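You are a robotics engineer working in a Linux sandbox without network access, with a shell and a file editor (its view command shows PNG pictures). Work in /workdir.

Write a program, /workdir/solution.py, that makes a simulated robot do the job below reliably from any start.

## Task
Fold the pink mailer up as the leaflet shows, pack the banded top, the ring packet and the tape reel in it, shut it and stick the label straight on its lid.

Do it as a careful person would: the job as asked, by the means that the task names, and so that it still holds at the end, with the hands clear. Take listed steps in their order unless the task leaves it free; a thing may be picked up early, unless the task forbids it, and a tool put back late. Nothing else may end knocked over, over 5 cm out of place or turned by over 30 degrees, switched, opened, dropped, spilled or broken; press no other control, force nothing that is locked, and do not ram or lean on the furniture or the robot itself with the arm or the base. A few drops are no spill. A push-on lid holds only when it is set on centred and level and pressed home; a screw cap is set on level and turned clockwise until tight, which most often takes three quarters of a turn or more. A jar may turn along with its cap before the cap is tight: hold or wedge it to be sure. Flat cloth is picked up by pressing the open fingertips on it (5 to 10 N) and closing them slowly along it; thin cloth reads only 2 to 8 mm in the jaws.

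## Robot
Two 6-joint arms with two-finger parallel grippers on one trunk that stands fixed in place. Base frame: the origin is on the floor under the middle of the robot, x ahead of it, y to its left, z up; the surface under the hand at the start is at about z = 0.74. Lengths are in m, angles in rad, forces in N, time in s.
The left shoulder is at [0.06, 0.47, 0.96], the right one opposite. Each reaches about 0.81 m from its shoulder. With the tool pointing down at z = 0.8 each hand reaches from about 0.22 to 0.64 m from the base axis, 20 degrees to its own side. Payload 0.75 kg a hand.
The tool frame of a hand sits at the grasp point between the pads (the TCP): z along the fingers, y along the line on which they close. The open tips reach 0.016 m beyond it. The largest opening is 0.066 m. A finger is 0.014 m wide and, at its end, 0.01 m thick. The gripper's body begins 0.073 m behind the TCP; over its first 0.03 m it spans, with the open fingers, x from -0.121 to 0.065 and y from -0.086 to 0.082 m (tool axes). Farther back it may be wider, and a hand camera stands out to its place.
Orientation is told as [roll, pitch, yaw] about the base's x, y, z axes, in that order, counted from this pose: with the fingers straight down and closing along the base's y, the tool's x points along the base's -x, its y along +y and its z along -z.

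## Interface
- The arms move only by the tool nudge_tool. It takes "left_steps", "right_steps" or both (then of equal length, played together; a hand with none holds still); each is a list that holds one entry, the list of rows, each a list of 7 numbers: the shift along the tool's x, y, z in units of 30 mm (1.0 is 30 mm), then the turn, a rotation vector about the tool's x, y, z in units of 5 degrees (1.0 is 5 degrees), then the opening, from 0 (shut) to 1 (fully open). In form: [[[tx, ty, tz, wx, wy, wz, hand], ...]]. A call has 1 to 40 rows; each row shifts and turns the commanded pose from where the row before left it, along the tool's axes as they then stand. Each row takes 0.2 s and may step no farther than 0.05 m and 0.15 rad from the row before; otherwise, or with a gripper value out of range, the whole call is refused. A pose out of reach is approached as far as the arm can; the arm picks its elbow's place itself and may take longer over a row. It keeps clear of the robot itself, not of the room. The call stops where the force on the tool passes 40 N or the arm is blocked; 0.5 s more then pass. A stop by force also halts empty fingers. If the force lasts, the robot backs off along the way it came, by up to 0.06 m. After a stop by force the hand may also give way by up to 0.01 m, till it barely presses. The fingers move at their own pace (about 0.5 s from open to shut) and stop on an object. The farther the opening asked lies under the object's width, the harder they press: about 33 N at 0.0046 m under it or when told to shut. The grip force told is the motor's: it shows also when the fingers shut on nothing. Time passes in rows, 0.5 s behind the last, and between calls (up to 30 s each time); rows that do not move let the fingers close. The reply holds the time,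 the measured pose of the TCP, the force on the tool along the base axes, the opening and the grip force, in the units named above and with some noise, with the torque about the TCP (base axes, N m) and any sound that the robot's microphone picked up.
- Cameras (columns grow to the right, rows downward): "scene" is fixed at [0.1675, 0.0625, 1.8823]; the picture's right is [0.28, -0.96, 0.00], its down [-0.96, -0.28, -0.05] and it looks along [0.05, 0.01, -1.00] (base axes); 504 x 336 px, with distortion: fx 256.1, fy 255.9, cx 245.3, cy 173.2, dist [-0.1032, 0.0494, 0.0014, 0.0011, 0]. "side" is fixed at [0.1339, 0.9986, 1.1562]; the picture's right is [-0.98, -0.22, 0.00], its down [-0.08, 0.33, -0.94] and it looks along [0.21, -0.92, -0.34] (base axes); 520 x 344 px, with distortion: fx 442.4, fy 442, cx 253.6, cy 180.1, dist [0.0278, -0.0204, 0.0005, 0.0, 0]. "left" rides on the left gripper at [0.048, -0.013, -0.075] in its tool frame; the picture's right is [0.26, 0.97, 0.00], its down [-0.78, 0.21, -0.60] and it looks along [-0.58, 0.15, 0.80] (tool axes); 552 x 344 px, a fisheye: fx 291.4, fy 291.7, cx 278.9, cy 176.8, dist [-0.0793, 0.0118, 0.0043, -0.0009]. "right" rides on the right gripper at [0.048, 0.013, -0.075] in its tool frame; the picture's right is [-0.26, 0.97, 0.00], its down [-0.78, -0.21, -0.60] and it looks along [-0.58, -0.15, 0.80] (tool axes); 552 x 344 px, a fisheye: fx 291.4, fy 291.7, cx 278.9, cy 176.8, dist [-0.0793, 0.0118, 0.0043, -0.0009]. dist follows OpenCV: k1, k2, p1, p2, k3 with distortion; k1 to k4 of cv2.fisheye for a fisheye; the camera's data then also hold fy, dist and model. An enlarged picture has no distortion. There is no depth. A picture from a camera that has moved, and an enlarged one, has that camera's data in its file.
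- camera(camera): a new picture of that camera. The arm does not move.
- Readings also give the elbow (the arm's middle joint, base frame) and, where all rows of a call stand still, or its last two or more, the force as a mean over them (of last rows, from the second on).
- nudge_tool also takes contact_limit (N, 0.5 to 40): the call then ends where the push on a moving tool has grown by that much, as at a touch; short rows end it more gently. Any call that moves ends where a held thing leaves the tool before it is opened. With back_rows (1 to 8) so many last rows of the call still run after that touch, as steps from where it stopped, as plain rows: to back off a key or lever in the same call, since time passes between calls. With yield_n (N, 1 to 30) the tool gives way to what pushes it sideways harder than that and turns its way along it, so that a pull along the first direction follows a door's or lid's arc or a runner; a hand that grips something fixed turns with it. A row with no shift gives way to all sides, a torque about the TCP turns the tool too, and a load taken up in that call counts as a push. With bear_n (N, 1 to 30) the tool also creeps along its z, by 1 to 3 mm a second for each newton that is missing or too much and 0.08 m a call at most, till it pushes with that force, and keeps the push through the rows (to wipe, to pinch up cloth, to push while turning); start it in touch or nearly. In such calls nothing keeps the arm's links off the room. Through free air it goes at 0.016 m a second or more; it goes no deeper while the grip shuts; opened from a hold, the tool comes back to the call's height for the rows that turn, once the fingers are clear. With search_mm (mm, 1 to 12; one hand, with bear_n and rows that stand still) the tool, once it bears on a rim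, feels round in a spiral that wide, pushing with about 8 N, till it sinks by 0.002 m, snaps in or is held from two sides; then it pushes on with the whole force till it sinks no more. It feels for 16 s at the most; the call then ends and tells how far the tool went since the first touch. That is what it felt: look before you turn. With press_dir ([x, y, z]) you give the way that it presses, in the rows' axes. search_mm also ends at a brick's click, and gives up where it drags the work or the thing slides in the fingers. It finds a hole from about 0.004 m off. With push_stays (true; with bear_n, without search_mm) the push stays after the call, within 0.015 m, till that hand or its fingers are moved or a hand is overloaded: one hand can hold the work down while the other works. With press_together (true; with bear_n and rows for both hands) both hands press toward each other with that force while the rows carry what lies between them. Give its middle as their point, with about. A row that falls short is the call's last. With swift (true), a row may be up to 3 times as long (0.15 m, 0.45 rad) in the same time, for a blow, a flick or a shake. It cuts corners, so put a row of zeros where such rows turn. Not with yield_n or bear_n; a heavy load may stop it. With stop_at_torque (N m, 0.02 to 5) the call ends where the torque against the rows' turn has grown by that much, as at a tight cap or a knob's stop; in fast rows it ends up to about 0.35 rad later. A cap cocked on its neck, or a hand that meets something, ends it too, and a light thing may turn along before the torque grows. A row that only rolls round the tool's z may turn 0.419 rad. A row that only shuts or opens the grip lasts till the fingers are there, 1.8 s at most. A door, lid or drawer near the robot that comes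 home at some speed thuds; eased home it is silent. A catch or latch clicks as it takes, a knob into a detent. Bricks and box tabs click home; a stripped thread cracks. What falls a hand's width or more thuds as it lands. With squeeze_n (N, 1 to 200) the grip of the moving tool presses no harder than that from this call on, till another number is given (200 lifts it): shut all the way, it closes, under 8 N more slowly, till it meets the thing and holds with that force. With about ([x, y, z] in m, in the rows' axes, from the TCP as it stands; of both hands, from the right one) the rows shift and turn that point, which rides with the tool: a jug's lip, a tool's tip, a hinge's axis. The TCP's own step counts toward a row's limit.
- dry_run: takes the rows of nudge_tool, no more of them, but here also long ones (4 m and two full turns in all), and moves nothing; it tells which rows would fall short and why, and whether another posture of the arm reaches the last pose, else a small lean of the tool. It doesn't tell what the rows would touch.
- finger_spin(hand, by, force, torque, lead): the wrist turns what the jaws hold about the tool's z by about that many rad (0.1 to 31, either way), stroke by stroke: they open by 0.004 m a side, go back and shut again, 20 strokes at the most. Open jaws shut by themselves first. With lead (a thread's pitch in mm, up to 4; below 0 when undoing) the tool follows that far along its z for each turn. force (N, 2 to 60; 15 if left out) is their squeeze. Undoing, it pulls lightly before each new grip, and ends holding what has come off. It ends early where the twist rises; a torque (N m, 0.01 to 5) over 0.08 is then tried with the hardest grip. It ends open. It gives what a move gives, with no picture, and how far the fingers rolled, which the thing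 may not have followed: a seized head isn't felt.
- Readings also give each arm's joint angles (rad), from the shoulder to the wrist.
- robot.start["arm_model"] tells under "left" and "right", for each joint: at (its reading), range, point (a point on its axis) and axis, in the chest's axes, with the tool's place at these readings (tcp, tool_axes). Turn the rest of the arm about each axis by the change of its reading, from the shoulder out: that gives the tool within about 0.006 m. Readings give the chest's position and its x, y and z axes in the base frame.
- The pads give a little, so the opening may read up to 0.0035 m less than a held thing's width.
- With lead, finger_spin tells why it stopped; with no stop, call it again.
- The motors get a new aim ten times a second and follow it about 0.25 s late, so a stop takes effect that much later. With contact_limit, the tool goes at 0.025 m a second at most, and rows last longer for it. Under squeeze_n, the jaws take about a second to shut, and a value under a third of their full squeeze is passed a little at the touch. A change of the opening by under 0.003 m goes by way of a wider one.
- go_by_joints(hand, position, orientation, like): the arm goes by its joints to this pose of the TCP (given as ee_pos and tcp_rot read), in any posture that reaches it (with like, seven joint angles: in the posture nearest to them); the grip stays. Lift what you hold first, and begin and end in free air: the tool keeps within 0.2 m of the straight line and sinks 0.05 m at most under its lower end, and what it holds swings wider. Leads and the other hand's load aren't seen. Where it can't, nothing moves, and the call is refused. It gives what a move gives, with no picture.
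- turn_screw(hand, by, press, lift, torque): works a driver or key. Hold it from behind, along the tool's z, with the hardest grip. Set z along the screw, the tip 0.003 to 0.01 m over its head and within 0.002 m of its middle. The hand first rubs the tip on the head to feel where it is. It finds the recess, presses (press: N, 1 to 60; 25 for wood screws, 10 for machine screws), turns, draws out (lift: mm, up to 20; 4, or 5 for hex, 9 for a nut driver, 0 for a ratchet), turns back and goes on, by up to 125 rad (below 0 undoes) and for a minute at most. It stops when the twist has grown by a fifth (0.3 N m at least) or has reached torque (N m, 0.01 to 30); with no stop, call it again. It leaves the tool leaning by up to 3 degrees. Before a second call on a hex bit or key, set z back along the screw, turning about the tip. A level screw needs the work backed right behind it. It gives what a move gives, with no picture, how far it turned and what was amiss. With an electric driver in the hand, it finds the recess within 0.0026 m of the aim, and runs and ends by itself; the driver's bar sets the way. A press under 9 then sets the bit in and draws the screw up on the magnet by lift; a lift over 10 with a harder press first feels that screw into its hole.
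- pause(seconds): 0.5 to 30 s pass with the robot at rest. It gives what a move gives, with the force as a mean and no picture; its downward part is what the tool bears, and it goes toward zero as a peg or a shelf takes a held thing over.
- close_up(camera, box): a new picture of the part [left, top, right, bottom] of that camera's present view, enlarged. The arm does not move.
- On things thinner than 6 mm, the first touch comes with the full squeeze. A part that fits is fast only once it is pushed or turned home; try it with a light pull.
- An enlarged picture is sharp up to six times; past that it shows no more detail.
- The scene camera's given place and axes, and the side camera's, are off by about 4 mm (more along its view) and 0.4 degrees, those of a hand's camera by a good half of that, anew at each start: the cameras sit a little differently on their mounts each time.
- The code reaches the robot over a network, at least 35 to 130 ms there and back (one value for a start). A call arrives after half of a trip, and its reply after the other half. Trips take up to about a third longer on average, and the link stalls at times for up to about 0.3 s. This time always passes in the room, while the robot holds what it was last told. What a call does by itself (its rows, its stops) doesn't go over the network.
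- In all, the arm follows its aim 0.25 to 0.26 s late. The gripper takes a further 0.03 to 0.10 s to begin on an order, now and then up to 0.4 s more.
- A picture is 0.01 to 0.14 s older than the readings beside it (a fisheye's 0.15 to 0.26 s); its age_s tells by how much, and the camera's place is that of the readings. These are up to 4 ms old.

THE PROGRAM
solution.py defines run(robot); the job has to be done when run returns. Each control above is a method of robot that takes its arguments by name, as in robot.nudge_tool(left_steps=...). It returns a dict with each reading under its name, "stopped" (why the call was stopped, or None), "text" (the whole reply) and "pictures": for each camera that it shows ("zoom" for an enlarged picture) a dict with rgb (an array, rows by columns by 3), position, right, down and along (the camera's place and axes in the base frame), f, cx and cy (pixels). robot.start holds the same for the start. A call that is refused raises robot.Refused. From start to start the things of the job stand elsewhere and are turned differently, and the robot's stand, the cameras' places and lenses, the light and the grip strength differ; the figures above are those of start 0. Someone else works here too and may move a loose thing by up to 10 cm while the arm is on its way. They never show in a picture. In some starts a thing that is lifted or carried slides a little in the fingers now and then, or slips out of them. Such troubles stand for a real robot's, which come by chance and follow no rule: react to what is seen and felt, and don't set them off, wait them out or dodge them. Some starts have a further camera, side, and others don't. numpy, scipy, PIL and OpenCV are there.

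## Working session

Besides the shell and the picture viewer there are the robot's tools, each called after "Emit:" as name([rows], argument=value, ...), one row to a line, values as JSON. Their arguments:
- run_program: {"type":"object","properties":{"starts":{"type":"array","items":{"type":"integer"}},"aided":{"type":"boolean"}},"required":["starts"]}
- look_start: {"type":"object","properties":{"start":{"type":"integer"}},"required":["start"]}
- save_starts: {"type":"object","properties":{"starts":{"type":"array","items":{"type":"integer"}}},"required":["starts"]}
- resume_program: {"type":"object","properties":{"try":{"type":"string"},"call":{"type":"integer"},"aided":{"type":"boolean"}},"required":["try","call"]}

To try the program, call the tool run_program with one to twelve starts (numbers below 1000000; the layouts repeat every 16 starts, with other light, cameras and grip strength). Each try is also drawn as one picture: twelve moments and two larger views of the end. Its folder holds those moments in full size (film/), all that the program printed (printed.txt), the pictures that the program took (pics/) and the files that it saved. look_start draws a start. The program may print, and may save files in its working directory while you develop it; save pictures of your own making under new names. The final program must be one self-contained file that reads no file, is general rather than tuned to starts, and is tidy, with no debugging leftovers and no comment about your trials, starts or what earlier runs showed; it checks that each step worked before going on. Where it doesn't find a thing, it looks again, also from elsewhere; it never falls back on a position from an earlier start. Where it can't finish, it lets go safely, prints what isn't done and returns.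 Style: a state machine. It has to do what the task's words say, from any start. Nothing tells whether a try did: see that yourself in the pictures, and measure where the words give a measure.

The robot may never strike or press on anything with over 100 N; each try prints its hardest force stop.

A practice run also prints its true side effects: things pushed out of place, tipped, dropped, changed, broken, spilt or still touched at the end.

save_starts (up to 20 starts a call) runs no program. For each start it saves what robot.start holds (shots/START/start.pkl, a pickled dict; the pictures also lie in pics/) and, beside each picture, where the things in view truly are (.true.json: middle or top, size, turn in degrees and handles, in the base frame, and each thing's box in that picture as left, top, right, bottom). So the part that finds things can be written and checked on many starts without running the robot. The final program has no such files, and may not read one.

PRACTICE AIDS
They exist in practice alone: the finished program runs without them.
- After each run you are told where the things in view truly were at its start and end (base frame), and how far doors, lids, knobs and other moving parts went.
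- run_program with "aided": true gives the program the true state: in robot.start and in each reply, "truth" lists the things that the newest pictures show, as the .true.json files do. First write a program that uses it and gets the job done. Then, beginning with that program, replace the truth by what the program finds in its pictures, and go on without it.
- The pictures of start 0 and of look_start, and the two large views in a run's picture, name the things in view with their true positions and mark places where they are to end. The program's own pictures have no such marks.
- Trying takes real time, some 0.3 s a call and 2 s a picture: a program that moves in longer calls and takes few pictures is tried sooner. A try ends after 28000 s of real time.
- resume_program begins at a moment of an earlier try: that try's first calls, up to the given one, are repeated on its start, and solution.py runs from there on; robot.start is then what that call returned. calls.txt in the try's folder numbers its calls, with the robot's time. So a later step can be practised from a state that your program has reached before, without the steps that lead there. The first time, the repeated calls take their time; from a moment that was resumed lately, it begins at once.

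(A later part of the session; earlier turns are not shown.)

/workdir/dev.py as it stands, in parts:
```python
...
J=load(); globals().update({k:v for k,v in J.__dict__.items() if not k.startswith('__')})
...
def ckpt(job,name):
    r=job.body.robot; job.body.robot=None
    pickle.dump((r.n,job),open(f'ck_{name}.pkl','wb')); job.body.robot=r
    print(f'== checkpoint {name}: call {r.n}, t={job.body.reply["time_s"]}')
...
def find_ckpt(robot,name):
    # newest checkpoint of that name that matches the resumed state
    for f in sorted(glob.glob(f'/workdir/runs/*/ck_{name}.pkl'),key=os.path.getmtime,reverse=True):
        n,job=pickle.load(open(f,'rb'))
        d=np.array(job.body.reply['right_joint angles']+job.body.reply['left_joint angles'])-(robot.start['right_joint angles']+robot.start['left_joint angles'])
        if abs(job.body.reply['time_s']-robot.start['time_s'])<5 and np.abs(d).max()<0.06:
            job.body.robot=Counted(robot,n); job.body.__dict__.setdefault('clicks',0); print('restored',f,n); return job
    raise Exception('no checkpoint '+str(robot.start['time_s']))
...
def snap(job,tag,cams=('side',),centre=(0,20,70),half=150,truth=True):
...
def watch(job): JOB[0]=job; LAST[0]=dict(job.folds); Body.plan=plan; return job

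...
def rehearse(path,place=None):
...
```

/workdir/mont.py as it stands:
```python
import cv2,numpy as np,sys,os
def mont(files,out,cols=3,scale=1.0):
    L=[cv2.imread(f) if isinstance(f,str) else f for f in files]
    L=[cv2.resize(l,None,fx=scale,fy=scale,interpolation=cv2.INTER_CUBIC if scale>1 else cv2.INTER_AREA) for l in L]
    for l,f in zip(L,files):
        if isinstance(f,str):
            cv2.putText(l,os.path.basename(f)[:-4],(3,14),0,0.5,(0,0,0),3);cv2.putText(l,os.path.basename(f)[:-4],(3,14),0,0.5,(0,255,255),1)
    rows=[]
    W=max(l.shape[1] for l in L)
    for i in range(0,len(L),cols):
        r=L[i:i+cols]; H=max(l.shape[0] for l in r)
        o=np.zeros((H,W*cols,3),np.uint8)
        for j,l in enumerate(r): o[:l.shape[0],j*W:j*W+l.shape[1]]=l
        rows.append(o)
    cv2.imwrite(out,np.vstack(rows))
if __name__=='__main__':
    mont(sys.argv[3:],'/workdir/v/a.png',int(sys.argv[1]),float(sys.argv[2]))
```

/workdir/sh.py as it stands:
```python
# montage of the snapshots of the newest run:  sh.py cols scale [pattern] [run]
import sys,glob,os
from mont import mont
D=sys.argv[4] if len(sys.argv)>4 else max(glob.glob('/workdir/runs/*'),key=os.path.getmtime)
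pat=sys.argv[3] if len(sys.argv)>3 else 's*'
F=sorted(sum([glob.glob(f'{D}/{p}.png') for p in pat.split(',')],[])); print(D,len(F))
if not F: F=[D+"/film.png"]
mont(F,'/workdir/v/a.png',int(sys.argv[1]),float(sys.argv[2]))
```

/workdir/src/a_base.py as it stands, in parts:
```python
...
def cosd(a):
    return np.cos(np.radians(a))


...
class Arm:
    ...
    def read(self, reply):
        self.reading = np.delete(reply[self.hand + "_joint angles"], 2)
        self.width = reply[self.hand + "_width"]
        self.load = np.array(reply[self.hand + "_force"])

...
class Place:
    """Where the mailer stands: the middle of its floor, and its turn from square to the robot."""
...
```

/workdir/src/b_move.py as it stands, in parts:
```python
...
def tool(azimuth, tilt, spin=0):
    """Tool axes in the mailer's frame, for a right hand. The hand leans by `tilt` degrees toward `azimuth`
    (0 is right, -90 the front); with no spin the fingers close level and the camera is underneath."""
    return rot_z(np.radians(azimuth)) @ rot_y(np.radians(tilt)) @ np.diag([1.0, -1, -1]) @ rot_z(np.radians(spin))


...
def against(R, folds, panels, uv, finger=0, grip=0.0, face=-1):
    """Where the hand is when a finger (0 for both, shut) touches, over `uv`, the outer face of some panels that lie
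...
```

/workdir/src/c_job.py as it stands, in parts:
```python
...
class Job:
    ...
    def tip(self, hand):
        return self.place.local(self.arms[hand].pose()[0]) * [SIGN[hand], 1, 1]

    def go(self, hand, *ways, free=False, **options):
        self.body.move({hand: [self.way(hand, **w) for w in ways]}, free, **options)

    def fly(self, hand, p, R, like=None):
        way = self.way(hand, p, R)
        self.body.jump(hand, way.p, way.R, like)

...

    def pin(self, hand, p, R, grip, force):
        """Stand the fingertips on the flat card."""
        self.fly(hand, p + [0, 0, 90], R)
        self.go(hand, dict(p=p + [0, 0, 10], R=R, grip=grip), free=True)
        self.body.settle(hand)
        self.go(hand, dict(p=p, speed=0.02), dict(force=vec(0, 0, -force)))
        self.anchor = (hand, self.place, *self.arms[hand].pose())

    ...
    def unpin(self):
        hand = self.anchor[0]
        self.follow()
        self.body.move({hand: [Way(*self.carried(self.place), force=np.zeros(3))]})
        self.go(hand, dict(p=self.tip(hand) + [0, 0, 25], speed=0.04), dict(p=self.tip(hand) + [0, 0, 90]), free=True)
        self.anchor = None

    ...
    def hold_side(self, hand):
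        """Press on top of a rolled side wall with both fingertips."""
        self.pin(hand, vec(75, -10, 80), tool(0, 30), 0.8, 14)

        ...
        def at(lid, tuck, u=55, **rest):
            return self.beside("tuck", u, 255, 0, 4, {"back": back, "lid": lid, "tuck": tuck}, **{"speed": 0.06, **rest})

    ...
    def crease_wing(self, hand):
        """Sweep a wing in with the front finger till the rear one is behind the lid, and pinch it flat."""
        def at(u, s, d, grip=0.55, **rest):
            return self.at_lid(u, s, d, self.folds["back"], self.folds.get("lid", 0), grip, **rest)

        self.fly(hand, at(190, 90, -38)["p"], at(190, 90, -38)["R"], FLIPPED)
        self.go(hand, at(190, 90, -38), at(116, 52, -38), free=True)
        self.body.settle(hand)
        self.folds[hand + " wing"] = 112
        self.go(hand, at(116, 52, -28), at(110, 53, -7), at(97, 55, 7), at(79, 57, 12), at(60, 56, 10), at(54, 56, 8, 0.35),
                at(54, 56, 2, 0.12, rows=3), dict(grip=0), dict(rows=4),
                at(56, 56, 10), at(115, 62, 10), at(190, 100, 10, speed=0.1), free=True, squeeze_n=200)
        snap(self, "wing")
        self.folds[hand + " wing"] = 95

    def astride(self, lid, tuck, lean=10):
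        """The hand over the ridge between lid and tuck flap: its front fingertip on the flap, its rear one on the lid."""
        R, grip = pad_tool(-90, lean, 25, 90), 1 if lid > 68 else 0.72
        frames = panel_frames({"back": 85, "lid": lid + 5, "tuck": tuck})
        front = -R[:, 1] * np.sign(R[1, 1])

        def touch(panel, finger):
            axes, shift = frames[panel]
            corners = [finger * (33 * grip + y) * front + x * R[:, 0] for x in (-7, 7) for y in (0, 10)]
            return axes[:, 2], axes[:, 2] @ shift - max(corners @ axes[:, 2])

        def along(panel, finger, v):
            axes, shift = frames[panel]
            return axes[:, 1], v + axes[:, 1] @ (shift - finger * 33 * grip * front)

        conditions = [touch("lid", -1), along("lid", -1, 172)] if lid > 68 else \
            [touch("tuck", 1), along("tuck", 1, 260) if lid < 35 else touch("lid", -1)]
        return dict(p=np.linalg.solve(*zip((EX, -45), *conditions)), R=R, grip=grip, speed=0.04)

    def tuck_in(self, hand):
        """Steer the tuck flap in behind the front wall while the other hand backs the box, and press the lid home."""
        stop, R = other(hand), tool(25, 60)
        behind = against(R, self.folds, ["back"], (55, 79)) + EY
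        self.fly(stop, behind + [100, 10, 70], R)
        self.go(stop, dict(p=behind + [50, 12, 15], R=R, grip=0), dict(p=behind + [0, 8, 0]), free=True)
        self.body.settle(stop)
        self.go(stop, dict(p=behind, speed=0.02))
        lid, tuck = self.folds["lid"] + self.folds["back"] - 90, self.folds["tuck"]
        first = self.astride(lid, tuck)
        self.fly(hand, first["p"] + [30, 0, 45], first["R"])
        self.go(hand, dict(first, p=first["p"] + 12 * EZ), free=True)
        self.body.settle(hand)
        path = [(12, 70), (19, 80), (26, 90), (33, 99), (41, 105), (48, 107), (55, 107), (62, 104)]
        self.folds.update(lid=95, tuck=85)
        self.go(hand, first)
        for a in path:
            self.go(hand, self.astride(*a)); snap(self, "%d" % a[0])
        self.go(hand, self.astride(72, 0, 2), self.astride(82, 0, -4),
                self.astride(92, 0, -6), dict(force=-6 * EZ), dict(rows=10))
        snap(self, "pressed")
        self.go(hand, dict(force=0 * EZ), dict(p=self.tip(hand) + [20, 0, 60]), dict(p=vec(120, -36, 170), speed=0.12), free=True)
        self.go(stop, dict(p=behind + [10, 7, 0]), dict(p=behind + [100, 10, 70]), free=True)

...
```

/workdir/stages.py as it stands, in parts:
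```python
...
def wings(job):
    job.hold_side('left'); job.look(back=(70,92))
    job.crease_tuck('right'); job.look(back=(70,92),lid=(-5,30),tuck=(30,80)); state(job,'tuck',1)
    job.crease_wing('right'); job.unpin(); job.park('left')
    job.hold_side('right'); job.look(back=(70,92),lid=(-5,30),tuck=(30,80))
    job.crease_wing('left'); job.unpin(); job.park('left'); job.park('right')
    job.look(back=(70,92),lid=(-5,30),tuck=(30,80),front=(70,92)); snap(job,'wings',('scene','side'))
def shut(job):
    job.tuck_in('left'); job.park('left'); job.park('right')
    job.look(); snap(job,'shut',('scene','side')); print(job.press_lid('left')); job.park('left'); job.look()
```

View /workdir/v/a.png

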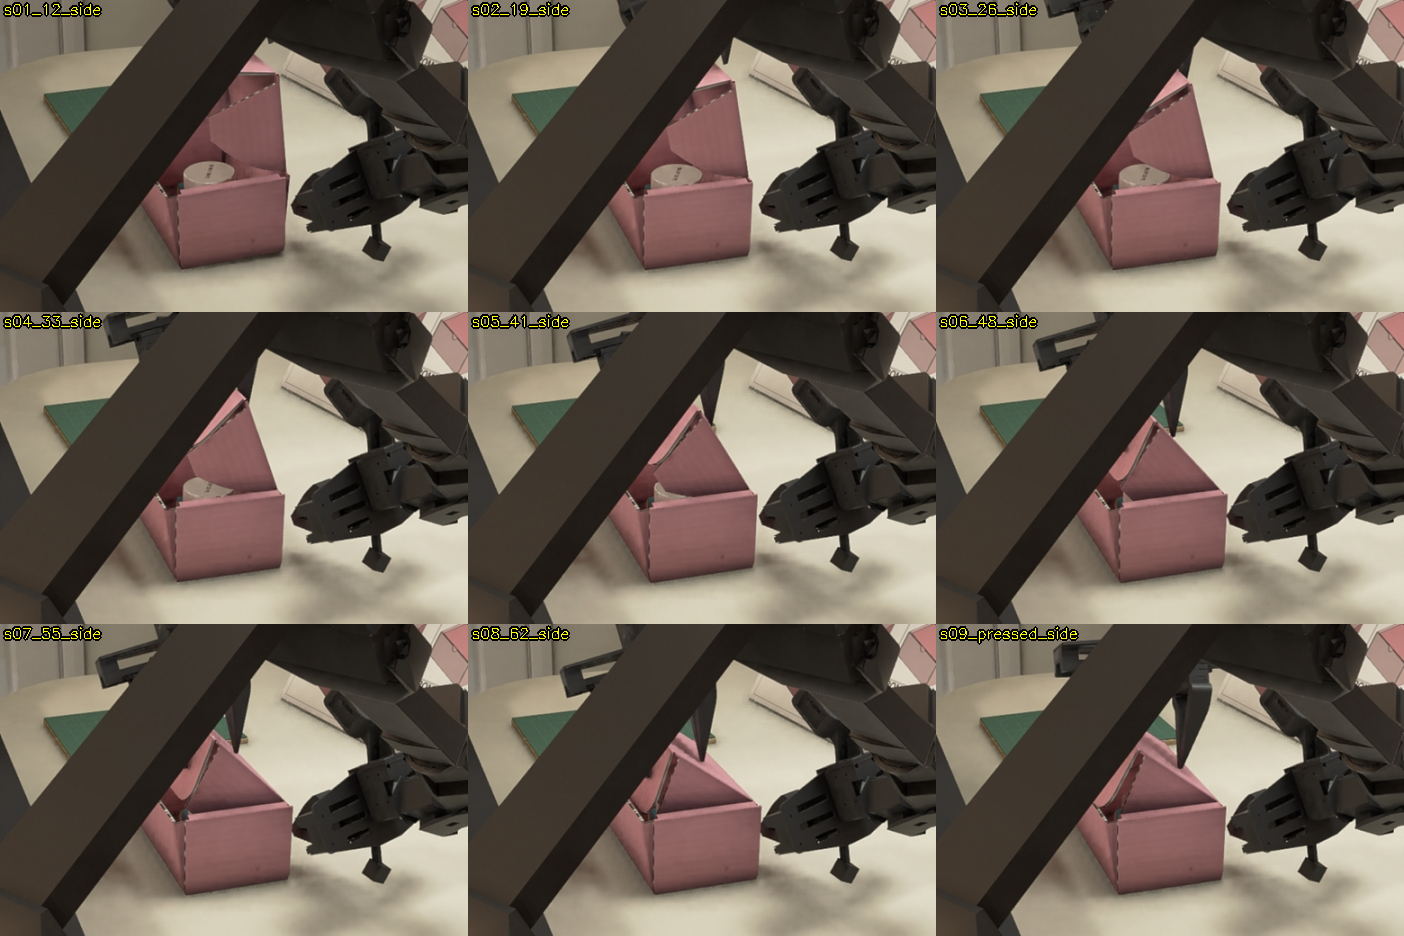

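```bash
cd /workdir; python3 - <<'E'
s=open('src/c_job.py').read()
s=s.replace('1 if lid > 68 else 0.72','1 if lid > 78 else 0.72').replace('{"back": 85, "lid": lid + 5, "tuck": tuck}','{"back": 90, "lid": lid, "tuck": tuck}')
s=s.replace('along("lid", -1, 172)] if lid > 68 else','along("lid", -1, 170)] if lid > 78 else').replace('along("tuck", 1, 260) if lid < 35','along("tuck", 1, 263) if lid < 20')
s=s.replace('behind = against(R, self.folds, ["back"], (55, 79)) + EY','behind = against(R, {"back": 86}, ["back"], (55, 79))')
s=s.replace('''        lid, tuck = self.folds["lid"] + self.folds["back"] - 90, self.folds["tuck"]
        first = self.astride(lid, tuck)
''','''        lid = self.folds["lid"] + self.folds["back"] - 90
        first = self.astride(lid, self.folds["tuck"])
        first["p"][1] += 73 * cosd(self.folds["back"])
''')
s=s.replace('[(12, 70), (19, 80), (26, 90), (33, 99), (41, 105), (48, 107), (55, 107), (62, 104)]','[(3, 68), (7, 82), (12, 96), (20, 106), (30, 110), (42, 110), (54, 110), (64, 109), (74, 106, 4)]')
s=s.replace('''self.astride(72, 0, 2), self.astride(82, 0, -4),
                self.astride(92, 0, -6)''','''self.astride(82, 0, -3),
                self.astride(92, 0, -6)''')
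s=s.replace('''at(54, 56, 2, 0.12, rows=3), dict(grip=0), dict(rows=4),
                at(56, 56, 10), at(115, 62, 10), at(190, 100, 10, speed=0.1), free=True, squeeze_n=200)
''','''at(54, 56, 7, 0.28, rows=3), squeeze_n=200)
        for g in (0.21, 0.16):
            self.go(hand, at(54, 56, 33 * g - 2, g, rows=3), dict(rows=4)); snap(self, "pinch%.2f" % g)
            self.go(hand, at(54, 56, 14, 0.55), at(100, 60, 14)); snap(self, "rest")
            self.go(hand, at(79, 57, 12), at(60, 56, 10), at(54, 56, 8, 0.35))
        self.go(hand, at(56, 56, 10), at(115, 62, 10), at(190, 100, 10, speed=0.1), free=True, squeeze_n=200)
''')
open('src/c_job.py','w').write(s)
E
cat > r.py <<'E'
from stages import *
import stages
for pl in (Place(0.36,0.05,0),Place(0.36,0,0),Place(0.36,0.1,0)):
    job=rehearse('runs/075_start5/ck_wings.pkl',pl); stages.snap=J.snap=stages.state=lambda *a,**k:None
    job.nocheck=pl.x[1]!=0.05; shut(job)
for a in [(-5,50),(3, 68), (7, 82), (12, 96), (20, 106), (30, 110), (42, 110), (54, 110), (64, 109), (74, 106, 4),(82,0,-3),(92,0,-6)]: print(a,job.astride(*a)['p'])
E
python3 r.py
cat > solution.py <<'E'
import sys; sys.path.insert(0,'/workdir')
from stages import *
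def run(robot):
    job=watch(find_ckpt(robot,'packed')); job.nocheck=1
    wings(job); ckpt(job,'wings'); shut(job); ckpt(job,'shut')
E
```

```text
  [2] right q [ 0.58  1.08  1.1   1.19  1.17 -2.06] reach 0.545
  [3] near: r:fing-right back ear=5 r:fing-back=5
  [5] near: r:fing-right back ear=5 r:fing-back=5
  [6] near: r:fing-right back ear=5 r:fing-back=5
  [7] near: r:fing-right back ear=5 r:fing-back=5
  [8] near: r:fing-right back ear=5 r:fing-back=5
  [9] near: r:fing-right back ear=5 r:fing-back=5
  [10] near: r:fing-right back ear=5 r:fing-back=5
  [11] near: r:fing-right back ear=5 r:fing-back=5
  [12] near: r:fing-right back ear=5 r:fing-back=5
  [13] near: r:fing-right back ear=5 r:fing-back=5
  [14] near: r:fing-right back ear=5 r:fing-back=5
  [15] near: r:fing-right back ear=5 r:fing-back=5
  [16] near: r:fing-right back ear=5 r:fing-back=5
  [17] near: r:fing-right back ear=5 r:fing-back=5
True
True
  [2] right q [ 0.66  1.19  0.85  1.17  1.16 -1.9 ] reach 0.573
  [3] right q [ 0.66  1.16  0.91  1.19  1.14 -1.93] reach 0.567
True
(-5, 50) [-45.     56.319 213.675]
(3, 68) [-45.     27.072 196.831]
(7, 82) [-45.     15.224 180.026]
(12, 96) [-45.      7.841 161.646]
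(20, 106) [-45.      0.629 144.483]
(30, 110) [-45.     -6.005 129.891]
(42, 110) [-45.    -12.169 116.733]
(54, 110) [-45.    -15.845 104.745]
(64, 109) [-45.    -18.299  96.001]
(74, 106, 4) [-45.    -20.27   90.255]
(82, 0, -3) [-45.    -30.692  87.185]
(92, 0, -6) [-45.    -31.788  81.999]
```

Emit:
resume_program(try="071_start5", call=292, aided=true)

```text
start 5: the program crashed; ended at 684 s after 61 calls; force stops 0; side effects: none; picture: runs/082_start5/film.png
truly, at the start (base frame, m): pink mailer middle [0.334, 0.048, 0.741], turned -101.0 degrees; banded top middle [0.447, 0.372, 0.757], turned -83.0 degrees; pink mailer inside top [0.338, 0.047, 0.743], turned -101.0 degrees; ring packet middle [0.372, 0.389, 0.757], turned -95.0 degrees; tape reel middle [0.304, 0.341, 0.757], turned -87.0 degrees; label middle [0.325, -0.325, 0.815], turned -90.0 degrees; small green board middle [0.378, 0.369, 0.744], turned -87.0 degrees; pink mailer left inner wall middle [0.373, 0.243, 0.741], turned to 0.0 degrees (shut 90.0, open 0.0); pink mailer left wall top middle [0.365, 0.205, 0.741], turned to 0.0 degrees (shut 90.0, open 0.0); pink mailer right outer wall middle [0.31, -0.07, 0.741], turned to -0.0 degrees (shut 90.0, open 0.0); pink mailer right front ear middle [0.232, -0.035, 0.741], turned to -0.0 degrees (shut 90.0, open 0.0); pink mailer right wall top middle [0.302, -0.109, 0.741], turned to 0.0 degrees (shut 90.0, open 0.0); pink mailer front wall middle [0.25, 0.065, 0.741], turned to -0.0 degrees (shut 90.0, open 0.0); pink mailer left outer wall middle [0.357, 0.166, 0.741], turned to -0.0 degrees (shut 90.0, open 0.0); pink mailer right back ear middle [0.396, -0.068, 0.741], turned to 0.0 degrees (shut 90.0, open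 0.0); pink mailer right inner wall middle [0.295, -0.147, 0.741], turned to 0.0 degrees (shut 90.0, open 0.0)
truly, at the end (base frame, m): pink mailer middle [0.371, 0.026, 0.741], turned -55.0 degrees; banded top middle [0.391, 0.037, 0.751], turned -55.0 degrees; pink mailer inside top [0.375, 0.028, 0.743], turned -55.0 degrees; ring packet middle [0.389, 0.034, 0.768], turned -145.0 degrees; tape reel middle [0.394, 0.041, 0.784], turned -82.0 degrees; label middle [0.325, -0.325, 0.815], turned -90.0 degrees; label feeder middle [0.365, -0.325, 0.777], turned -90.0 degrees; small green board middle [0.377, 0.369, 0.744], turned -87.0 degrees; pink mailer left lid wing middle [0.353, 0.133, 0.857], turned to 1.4 degrees (shut 90.0, open 0.0); skirt on a hanger middle [0.548, -0.725, 1.092], turned -178.0 degrees; pink mailer left wall top middle [0.326, 0.092, 0.815], turned to 82.5 degrees (shut 90.0, open 0.0); pink mailer left back ear middle [0.353, 0.11, 0.779], turned to 89.3 degrees (shut 90.0, open 0.0); pink mailer left outer wall middle [0.324, 0.094, 0.778], turned to 89.6 degrees (shut 90.0, open 0.0); pink mailer tuck flap middle [0.372, 0.026, 0.917], turned to 48.9 degrees (shut 90.0, open 0.0); pink mailer left inner wall middle [0.328, 0.089, 0.78], turned to 96.8 degrees (shut 90.0, open 0.0); pink mailer lid middle [0.409, 0.052, 0.859], turned to 27.2 degrees (shut 90.0, open 0.0)
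truly, parts that move: pink mailer left inner wall turns from 90 (shut) to 0 (open) degrees: 0 at the start, 0 to 99.9 on the way, 96.8 at the end; pink mailer left wall top turns from 90 (shut) to 0 (open) degrees: 0 at the start, 0 to 82.6 on the way, 82.5 at the end; pink mailer right outer wall turns from 90 (shut) to 0 (open) degrees: -0 at the start, -0 to 89.7 on the way, 89.6 at the end; pink mailer right front ear turns from 90 (shut) to 0 (open) degrees: -0 at the start, -0 to 89.4 on the way, 89.3 at the end; pink mailer right wall top turns from 90 (shut) to 0 (open) degrees: 0 at the start, 0 to 80.5 on the way, 80.5 at the end; pink mailer front wall turns from 90 (shut) to 0 (open) degrees: -0 at the start, -0 to 81.1 on the way, 81.1 at the end; pink mailer left outer wall turns from 90 (shut) to 0 (open) degrees: -0 at the start, -0 to 90.1 on the way, 89.6 at the end; pink mailer right back ear turns from 90 (shut) to 0 (open) degrees: 0 at the start, 0 to 89.4 on the way, 89.4 at the end
ab u75.7 w1.2 | box [-6 -5  2] yaw 0.7 tilt 0
[321] 07 wing: R[191 49 175] e[1 1 0] F[-4 7 -4] w37  BW=86 FW=81 LBE=89 LFE=90 LIW=97 LOW=90 LWT=83 TF=53 ltab u75.7 w1.2 | box [-6 -5  2] yaw 0.7 tilt 0
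  look [29.2 -6.9 19.2] 183 {'back': '96.8+-0.9', 'lid': '-8.1+-1.6', 'tuck': '83.6+-4.6'}
[336] 08 pinch0.21: L[-54 37 129] e[ 0 1 -1] F[-4 -4 2] w14  FW=81 LBE=89 LWT=83 L=35 RFE=89 RIW=99 RLW=87 ROW=90 RWT=80 ltab u75.7 w1.2 rtab u75.7 w1.4 | box [ 10 -16   1] yaw 12.3 tilt 0
[338] 09 rest: L[-101 27 134] e[-1 -1 -1] F[ 6 4 -4] w36  FW=81 LBE=89 LWT=82 RBE=89 RFE=89 RIW=99 RLW=87 ROW=90 RWT=80 ltab u75.6 w1.2 rtab u75.7 w1.4 | box [  9 -20   1] yaw 15.3 tilt 0
[341] 10 pinch0.16: L[-53 38 129] e[ 1 -1 -1] F[-2 -3 2] w11  FW=81 LBE=89 LWT=82 L=35 RFE=89 RIW=99 RLW=87 ROW=90 RWT=80 ltab u75.6 w1.2 rtab u75.7 w1.4 | box [  9 -20   1] yaw 15.3 tilt 0
[343] 11 rest: L[-101 27 134] e[-1 -1 0] F[ 5 2 -5] w37  FW=81 LBE=89 LWT=82 RBE=89 RFE=89 RIW=99 RLW=87 ROW=90 RWT=80 ltab u75.6 w1.2 rtab u75.7 w1.4 | box [  8 -22   1] yaw 16.3 tilt 0
[346] 12 wing: L[-192 31 175] e[-2 -2 1] F[ 3 5 -3] w37  FW=81 LFE=89 L=35 RBE=89 RFE=89 RIW=99 RLW=87 ROW=90 RWT=80 TF=53 ltab u75.6 w1.2 rtab u75.7 w1.4 | box [  8 -22   1] yaw 16.3 tilt 0
  look [-0.5 -5.1 16.4] 158 {'back': '93.0+-0.6', 'lid': '15.1+-1.0', 'tuck': '50.9+-3.2', 'front': '69.0+-0.6'}
[353] 13 wings:   LBE=89 LIW=97 LOW=90 LWT=82 L=27 TF=49 ltab u75.6 w1.2 rtab u75.7 w1.4 | box [ -8 -16   1] yaw 0.9 tilt 0
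== checkpoint wings: call 353, t=683.8
Traceback (most recent call last):
  File "solution.py", line 5, in run
    wings(job); ckpt(job,'wings'); shut(job); ckpt(job,'shut')
                                   ~~~~^^^^^
  File "/workdir/stages.py", line 60, in shut
    job.tuck_in('left'); job.park('left'); job.park('right')
    ~~~~~~~~~~~^^^^^^^^
  File "/workdir/src/c_job.py", line 613, in tuck_in
    self.fly(stop, behind + [100, 10, 70], R)
    ~~~~~~~~^^^^^^^^^^^^^^^^^^^^^^^^^^^^^^^^^
  File "/workdir/src/c_job.py", line 37, in fly
    self.body.jump(hand, way.p, way.R, like)
    ~~~~~~~~~~~~~~^^^^^^^^^^^^^^^^^^^^^^^^^^
  File "/workdir/src/b_move.py", line 75, in jump
    raise Trouble("the %s hand cannot reach a pose it needs" % hand)
job.Trouble: the right hand cannot reach a pose it needs
```

```bash
cd /workdir; head -14 runs/082_start5/printed.txt | cut -c1-260; sed -n 28,48p runs/082_start5/log.txt; python3 sh.py 3 0.9 's03*,s05*,s07*,s08*,s13*'
```

```text
restored /workdir/runs/071_start5/ck_packed.pkl 292
  look [-0.8  1.   0.2] 260 {'back': '82.4+-0.1'}
[302] 01 tuck: R[ 53 79 206] e[-2 2 0] F[ 3 -3 3] w2  FW=81 LBE=89 LFE=90 LIW=98 LOW=90 LWT=82 ltab u75.7 w1.3 | box [-6 -7  1] yaw 0.8 tilt 0
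[304] 02 rolled: R[ 53 0 149] e[-2 1 2] F[-3 0 5] w2  LBE=89 LFE=90 LIW=97 LLW=-8 LOW=90 LWT=82 L=13 RWT=79 TF=106 ltab u75.6 w1.3 | box [-5 -8  2] yaw -0.2 tilt 0
  look [-1.3 -1.2 -0.9] 234 {'back': '85.9+-0.5', 'lid': '1.4+-0.9', 'tuck': '91.1+-8.0'}
[306] tuck: R[172 32 190] e[-1 0 -1] F[-4 5 -6] w33  BW=86 FW=81 LBE=89 LFE=90 LIW=97 LOW=90 LWT=82 ltab u75.7 w1.3 | box [-6 -5  1] yaw 0.7 tilt 0
[311] 03 pinch0.21: R[ 57 56 129] e[ 3 4 -1] F[ 6 -7 3] w14  LBE=89 LFE=90 LIW=97 LOW=90 LWT=82 RLW=143 RWT=79 TF=54 ltab u75.7 w1.2 | box [-6 -5  2] yaw 0.7 tilt 1
[313] 04 rest: R[101 41 134] e[ 1 -2 -1] F[-5 6 -5] w36  FW=81 LBE=89 LFE=89 LIW=97 LOW=90 LWT=82 RLW=77 RWT=79 ltab u75.7 w1.2 | box [-6 -5  2] yaw 0.7 tilt 0
[316] 05 pinch0.16: R[ 56 58 131] e[2 4 0] F[ 6 -5 3] w14  LBE=89 LFE=90 LIW=97 LOW=90 LWT=82 RLW=148 RWT=79 TF=54 ltab u75.7 w1.2 | box [-6 -5  2] yaw 0.7 tilt 0
[318] 06 rest: R[100 44 135] e[0 1 0] F[-5 6 -5] w36  FW=81 LBE=89 LFE=90 LIW=97 LOW=90 LWT=82 RLW=85 RWT=79 ltab u75.7 w1.2 | box [-6 -5  2] yaw 0.7 tilt 0
[321] 07 wing: R[191 49 175] e[1 1 0] F[-4 7 -4] w37  BW=86 FW=81 LBE=89 LFE=90 LIW=97 LOW=90 LWT=83 TF=53 ltab u75.7 w1.2 | box [-6 -5  2] yaw 0.7 tilt 0
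  look [29.2 -6.9 19.2] 183 {'back': '96.8+-0.9', 'lid': '-8.1+-1.6', 'tuck': '83.6+-4.6'}
[336] 08 pinch0.21: L[-54 37 129] e[ 0 1 -1] F[-4 -4 2] w14  FW=81 LBE=89 LWT=83 L=35 RFE=89 RIW=99 RLW=87 ROW=90 RWT=80 ltab u75.7 w1.2 rtab u75.7 w1.4 | box [ 10 -16   1] yaw 12.3 tilt 0
[338] 09 rest: L[-101 27 134] e[-1 -1 -1] F[ 6 4 -4] w36  FW=81 LBE=89 LWT=82 RBE=89 RFE=89 RIW=99 RLW=87 ROW=90 RWT=80 ltab u75.6 w1.2 rtab u75.7 w1.4 | box [  9 -20   1] yaw 15.3 tilt 0
329 nudge_tool t=648.4 l p[ 291  429 1044] F[ 4 -1  2] w53.2 r p[345 -28 845] F[ 0  1 -5] w53.3
330 nudge_tool t=650.3 l p[ 291  429 1044] F[4 0 0] w53.2 r p[336 -32 818] F[-1  1  8] w53.3
332 go_by_joints t=654.1 l p[404 267 906] F[ 1 -2  3] w53.2 r p[336 -33 816] F[0 1 7] w53.3
333 nudge_tool t=656.6 l p[422 199 863] F[-5  4  3] w35.9 r p[335 -33 816] F[-1  0  7] w53.3
334 nudge_tool t=660.0 l p[401 125 867] F[-5  3  1] w19.2 r p[335 -38 809] F[-1  0  2] w53.3
335 nudge_tool t=661.9 l p[404 126 867] F[-5  2  2] w13.9 r p[335 -38 809] F[0 0 2] w53.3
337 nudge_tool t=663.8 l p[378 166 872] F[ 5 -4 -4] w35.7 r p[335 -38 809] F[-1  0  1] w53.3
339 nudge_tool t=666.1 l p[401 125 868] F[-5  4  1] w23.2 r p[335 -39 808] F[-1  0  1] w53.3
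340 nudge_tool t=668.0 l p[405 126 868] F[-4  1  2] w11.0 r p[335 -39 808] F[-1  0  2] w53.3
342 nudge_tool t=670.1 l p[379 168 872] F[ 4 -4 -5] w36.9 r p[335 -39 808] F[-1 -1  1] w53.3
344 nudge_tool t=672.4 l p[402 126 868] F[-5  4  1] w22.7 r p[334 -39 807] F[ 0 -1  2] w53.3
345 nudge_tool t=675.4 l p[353 254 913] F[ 6 -1 -3] w36.9 r p[334 -39 807] F[-1 -1  2] w53.3
347 nudge_tool t=676.8 l p[352 255 913] F[ 6 -2 -4] w36.9 r p[331 -42 805] F[7 6 2] w53.4
348 nudge_tool t=678.8 l p[352 255 913] F[ 6 -3 -4] w36.9 r p[331 -42 896] F[ 2  1 -5] w53.3
349 go_by_joints t=682.2 l p[ 290  430 1040] F[ 0  0 -4] w36.9 r p[332 -42 897] F[ 3  2 -4] w53.3
350 go_by_joints t=683.8 l p[ 290  430 1041] F[ 1 -2 -3] w36.9 r p[ 305 -415 1048] F[6 2 3] w53.3
/workdir/runs/082_start5 6
```

View /workdir/v/a.png

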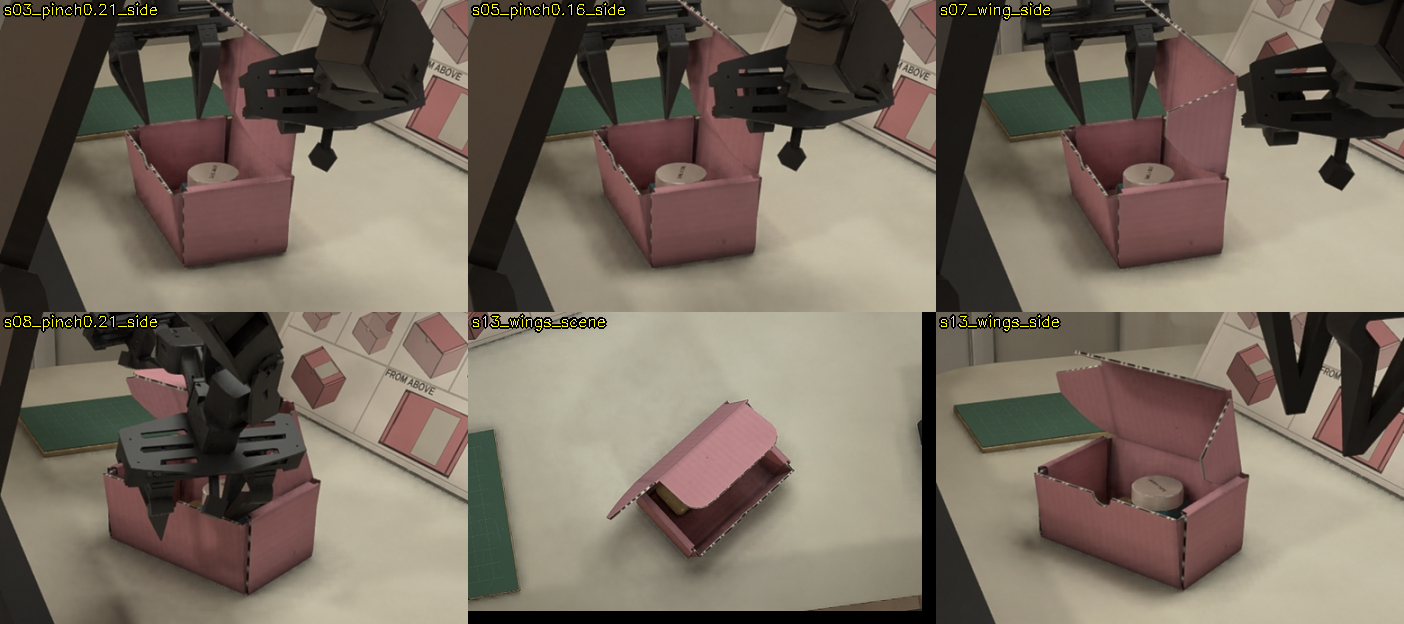

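```bash
cd /workdir; python3 - <<'E'
s=open('src/c_job.py').read()
i=s.index("at(54, 56, 7, 0.28, rows=3), squeeze_n=200)"); j=s.index('        snap(self, "wing")')
s=s[:i]+'''at(54, 56, 3, 0.13, rows=4), dict(rows=18), squeeze_n=200)
        snap(self, "pinch")
        self.go(hand, at(56, 56, 10), at(115, 62, 10), at(190, 100, 10, speed=0.1), free=True)
'''+s[j:]
s=s.replace('''        self.fly(hand, p + [0, 0, 90], R)
        self.go(hand, dict(p=p + [0, 0, 10], R=R, grip=grip), free=True)
''','''        self.fly(hand, p + [aside, 0, 90], R)
        self.go(hand, dict(p=p + [aside, 0, 25], R=R, grip=grip), dict(p=p + [0, 0, 10]), free=True)
''').replace("def pin(self, hand, p, R, grip, force):","def pin(self, hand, p, R, grip, force, aside=0):")
s=s.replace("self.pin(hand, vec(75, -10, 80), tool(0, 30), 0.8, 14)","self.pin(hand, vec(75, -14, 80), tool(0, 36), 0.72, 14, 25)")
s=s.replace('''        self.go(hand, dict(p=self.tip(hand) + [0, 0, 25], speed=0.04), dict(p=self.tip(hand) + [0, 0, 90]), free=True)
        self.anchor = None''','''        aside = 25 * (self.tip(hand)[2] > 50)
        self.go(hand, dict(p=self.tip(hand) + [aside / 2, 0, 25], speed=0.04), dict(p=self.tip(hand) + [aside, 0, 90]), free=True)
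        self.anchor = None''')
s=s.replace('self.folds[hand + " wing"] = 95','self.folds[hand + " wing"] = 88')
s=s.replace('behind = against(R, {"back": 86}, ["back"], (55, 79))','behind = against(R, {"back": 87}, ["back"], (55, 79))')
open('src/c_job.py','w').write(s)
E
cat > r.py <<'E'
from stages import *
import stages
for pl in (Place(0.36,0.05,0),):
    job=rehearse('runs/067_start5/ck_right.pkl',pl); stages.snap=J.snap=stages.state=lambda *a,**k:None
    job.folds["lid"]=0; job.nocheck=pl.x[1]!=0.05; wings(job)
E
python3 r.py
```

```text
  [7] near: l:fing-left wing=-0 l:rail-left wing=6
  [8] near: l:fing-left wing=1 l:rail-left wing=6
  [10] near: l:rail-left wing=6
  [11] near: r:fing-right wing=-1 r:fing-lid=-0 l:rail-left wing=6
  [12] near: l:rail-left wing=6
  [13] near: l:rail-left wing=6
  [17] near: r:fing-right wing=3
  [18] near: r:fing-right wing=3
  [20] near: r:fing-right wing=3
  [21] near: l:fing-left wing=-1 l:fing-lid=-0 r:fing-right wing=3
  [22] near: r:fing-right wing=3
  [23] near: r:fing-right wing=3
```

Emit:
resume_program(try="071_start5", call=292, aided=true)

```text
start 5: the program ran to its end; ended at 727 s after 94 calls; force stops 0; side effects: none; picture: runs/083_start5/film.png
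truly, at the start (base frame, m): pink mailer middle [0.334, 0.048, 0.741], turned -101.0 degrees; banded top middle [0.447, 0.372, 0.757], turned -83.0 degrees; pink mailer inside top [0.338, 0.047, 0.743], turned -101.0 degrees; ring packet middle [0.372, 0.389, 0.757], turned -95.0 degrees; tape reel middle [0.304, 0.341, 0.757], turned -87.0 degrees; label middle [0.325, -0.325, 0.815], turned -90.0 degrees; small green board middle [0.378, 0.369, 0.744], turned -87.0 degrees; pink mailer left inner wall middle [0.373, 0.243, 0.741], turned to 0.0 degrees (shut 90.0, open 0.0); pink mailer left wall top middle [0.365, 0.205, 0.741], turned to 0.0 degrees (shut 90.0, open 0.0); pink mailer right outer wall middle [0.31, -0.07, 0.741], turned to -0.0 degrees (shut 90.0, open 0.0); pink mailer right front ear middle [0.232, -0.035, 0.741], turned to -0.0 degrees (shut 90.0, open 0.0); pink mailer right wall top middle [0.302, -0.109, 0.741], turned to 0.0 degrees (shut 90.0, open 0.0); pink mailer front wall middle [0.25, 0.065, 0.741], turned to -0.0 degrees (shut 90.0, open 0.0); pink mailer left outer wall middle [0.357, 0.166, 0.741], turned to -0.0 degrees (shut 90.0, open 0.0); pink mailer right back ear middle [0.396, -0.068, 0.741], turned to 0.0 degrees (shut 90.0, open 0.0); pink mailer right inner wall middle [0.295, -0.147, 0.741], turned to 0.0 degrees (shut 90.0, open 0.0)
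truly, at the end (base frame, m): pink mailer middle [0.19, 0.049, 0.79], turned -95.0 degrees; banded top middle [0.207, 0.047, 0.768], turned -95.0 degrees; pink mailer inside top [0.192, 0.049, 0.786], turned -95.0 degrees; ring packet middle [0.223, 0.045, 0.772], turned 176.0 degrees; tape reel middle [0.241, 0.047, 0.768], turned -93.0 degrees; label middle [0.325, -0.325, 0.815], turned -90.0 degrees; label feeder middle [0.365, -0.325, 0.777], turned -90.0 degrees; small green board middle [0.377, 0.369, 0.744], turned -87.0 degrees; pink mailer left front ear middle [0.228, 0.126, 0.828], turned to 89.3 degrees (shut 90.0, open 0.0); pink mailer left wall top middle [0.268, 0.123, 0.801], turned to 85.3 degrees (shut 90.0, open 0.0); pink mailer left outer wall middle [0.232, 0.129, 0.795], turned to 89.5 degrees (shut 90.0, open 0.0); pink mailer left inner wall middle [0.233, 0.122, 0.796], turned to 94.1 degrees (shut 90.0, open 0.0); skirt on a hanger middle [0.548, -0.725, 1.092], turned -178.0 degrees; pink mailer left back ear middle [0.238, 0.126, 0.763], turned to 89.3 degrees (shut 90.0, open 0.0); pink mailer left lid wing middle [0.319, 0.111, 0.772], turned to 89.7 degrees (shut 90.0, open 0.0); pink mailer front wall middle [0.217, 0.047, 0.849], turned to 81.5 degrees (shut 90.0, open 0.0)
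truly, parts that move: pink mailer left inner wall turns from 90 (shut) to 0 (open) degrees: 0 at the start, 0 to 99.9 on the way, 94.1 at the end; pink mailer left wall top turns from 90 (shut) to 0 (open) degrees: 0 at the start, 0 to 85.6 on the way, 85.3 at the end; pink mailer right outer wall turns from 90 (shut) to 0 (open) degrees: -0 at the start, -0 to 90.3 on the way, 89.6 at the end; pink mailer right front ear turns from 90 (shut) to 0 (open) degrees: -0 at the start, -0 to 90.1 on the way, 89.4 at the end; pink mailer right wall top turns from 90 (shut) to 0 (open) degrees: 0 at the start, 0 to 79.5 on the way, 79.1 at the end; pink mailer front wall turns from 90 (shut) to 0 (open) degrees: -0 at the start, -0 to 81.5 on the way, 81.5 at the end; pink mailer left outer wall turns from 90 (shut) to 0 (open) degrees: -0 at the start, -0 to 89.9 on the way, 89.5 at the end; pink mailer right back ear turns from 90 (shut) to 0 (open) degrees: 0 at the start, 0 to 90.1 on the way, 89.4 at the end
9 7: L[ 49 8 179] e[ 4 -7 -1] F[8 8 1] w48 R[55 60 33] e[ 0 -2 2] F[-3 5 -4] w0  BW=82 LBE=89 LLW=90 LWT=85 L=6 RBE=89 RIW=100 RLW=90 RWT=79 TF=72 ltab u75.5 w0.9 rtab u75.6 w1.6 | box [  10 -133   23] yaw -6.3 tilt 26
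[355] 10 12: L[ 48 3 159] e[ 3 -5 -3] F[1 1 5] w48 R[55 60 33] e[ 0 -2 2] F[-3 4 -4] w0  BW=82 LLW=90 LWT=85 L=10 RBE=89 RIW=100 RLW=90 ROW=90 RWT=79 TF=105 ltab u75.5 w0.9 rtab u75.6 w1.6 | box [  10 -131   26] yaw -6.3 tilt 30
[357] 11 20: L[ 47 -2 141] e[ 2 -3 -4] F[1 4 6] w48 R[55 61 34] e[ 0 -2 3] F[-2 5 -4] w0  BW=82 LLW=90 LWT=85 L=11 RBE=89 RIW=100 RLW=90 ROW=90 RWT=79 TF=130 ltab u75.5 w0.9 rtab u75.6 w1.6 | box [  10 -131   27] yaw -6.3 tilt 32
[359] 12 30: L[ 48 -12 126] e[ 3 -6 -4] F[1 2 4] w47 R[55 61 34] e[ 0 -2 3] F[-2 5 -3] w0  BW=82 LLW=90 LWT=85 L=10 RBE=89 RIW=100 RLW=90 ROW=90 RWT=79 TF=136 ltab u75.5 w0.9 rtab u75.6 w1.6 | box [   7 -137   32] yaw -8.3 tilt 39
[361] 13 42: L[ 48 -21 110] e[ 3 -9 -7] F[1 1 4] w48 R[55 61 34] e[ 0 -2 3] F[-2 5 -4] w0  BW=82 FW=82 LLW=90 LWT=85 L=8 RIW=100 RLW=90 ROW=90 RWT=79 TF=98 ltab u75.5 w0.9 rtab u75.6 w1.6 | box [   3 -147   42] yaw -9.3 tilt 58
[363] 14 54: L[ 47 -22 99] e[ 2 -7 -6] F[1 3 3] w48 R[55 61 34] e[ 0 -2 3] F[-3 4 -4] w0  BW=82 FW=82 LLW=90 LWT=85 L=9 RFE=89 RIW=100 RLW=90 RWT=79 TF=99 ltab u75.5 w0.9 rtab u75.6 w1.6 | box [   2 -152   45] yaw -8.3 tilt 64
[365] 15 64: L[ 45 -23 91] e[ 0 -5 -5] F[1 3 3] w48 R[54 61 34] e[-1 -2 4] F[-3 4 -4] w0  BW=82 FW=82 LLW=90 LWT=85 L=10 RFE=89 RIW=100 RLW=90 RWT=79 TF=98 ltab u75.5 w0.9 rtab u75.6 w1.6 | box [   3 -157   46] yaw -7.3 tilt 68
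[367] 16 74: L[ 46 -27 84] e[ 1 -6 -6] F[-7 -4 1] w48 R[54 61 34] e[-1 -2 4] F[-3 3 -3] w0  BW=82 FW=82 LLW=90 LWT=85 L=10 RFE=89 RIW=100 RLW=90 RWT=79 TF=98 ltab u75.5 w0.9 rtab u75.6 w1.6 | box [   3 -162   48] yaw -7.3 tilt 74
[369] 17 pressed: L[ 44 -41 67] e[ -1 -9 -15] F[-4 -2 2] w66 R[54 61 36] e[-1 -2 5] F[-3 3 -3] w0  FW=82 LLW=90 LWT=85 L=6 RFE=89 RIW=100 RLW=90 ROW=90 RWT=79 TF=102 ltab u75.4 w0.9 rtab u75.6 w1.6 | box [   3 -171   50] yaw -6.3 tilt 82
  look [-33.7  -1.7  13.2] 32 {}
[376] 18 shut:   FW=82 LBE=89 LFE=89 LIW=94 LLW=90 LOW=90 LWT=85 ltab u75.6 w0.9 rtab u75.6 w1.6 | box [ -30 -135   50] yaw -17.5 tilt 82
[383] 19 home: L[ -5 -21 66] e[ -5 -3 -11] F[1 0 2] w0  BW=82 FW=82 LFE=89 LIW=94 LLW=90 LOW=90 LWT=85 L=5 RLW=90 TF=72 ltab u75.6 w0.9 rtab u75.6 w1.6 | box [ -30 -135   50] yaw -17.5 tilt 82
True
  look [-15.9  -3.   -3. ] 38 {}
== checkpoint shut: call 386, t=727.1
```

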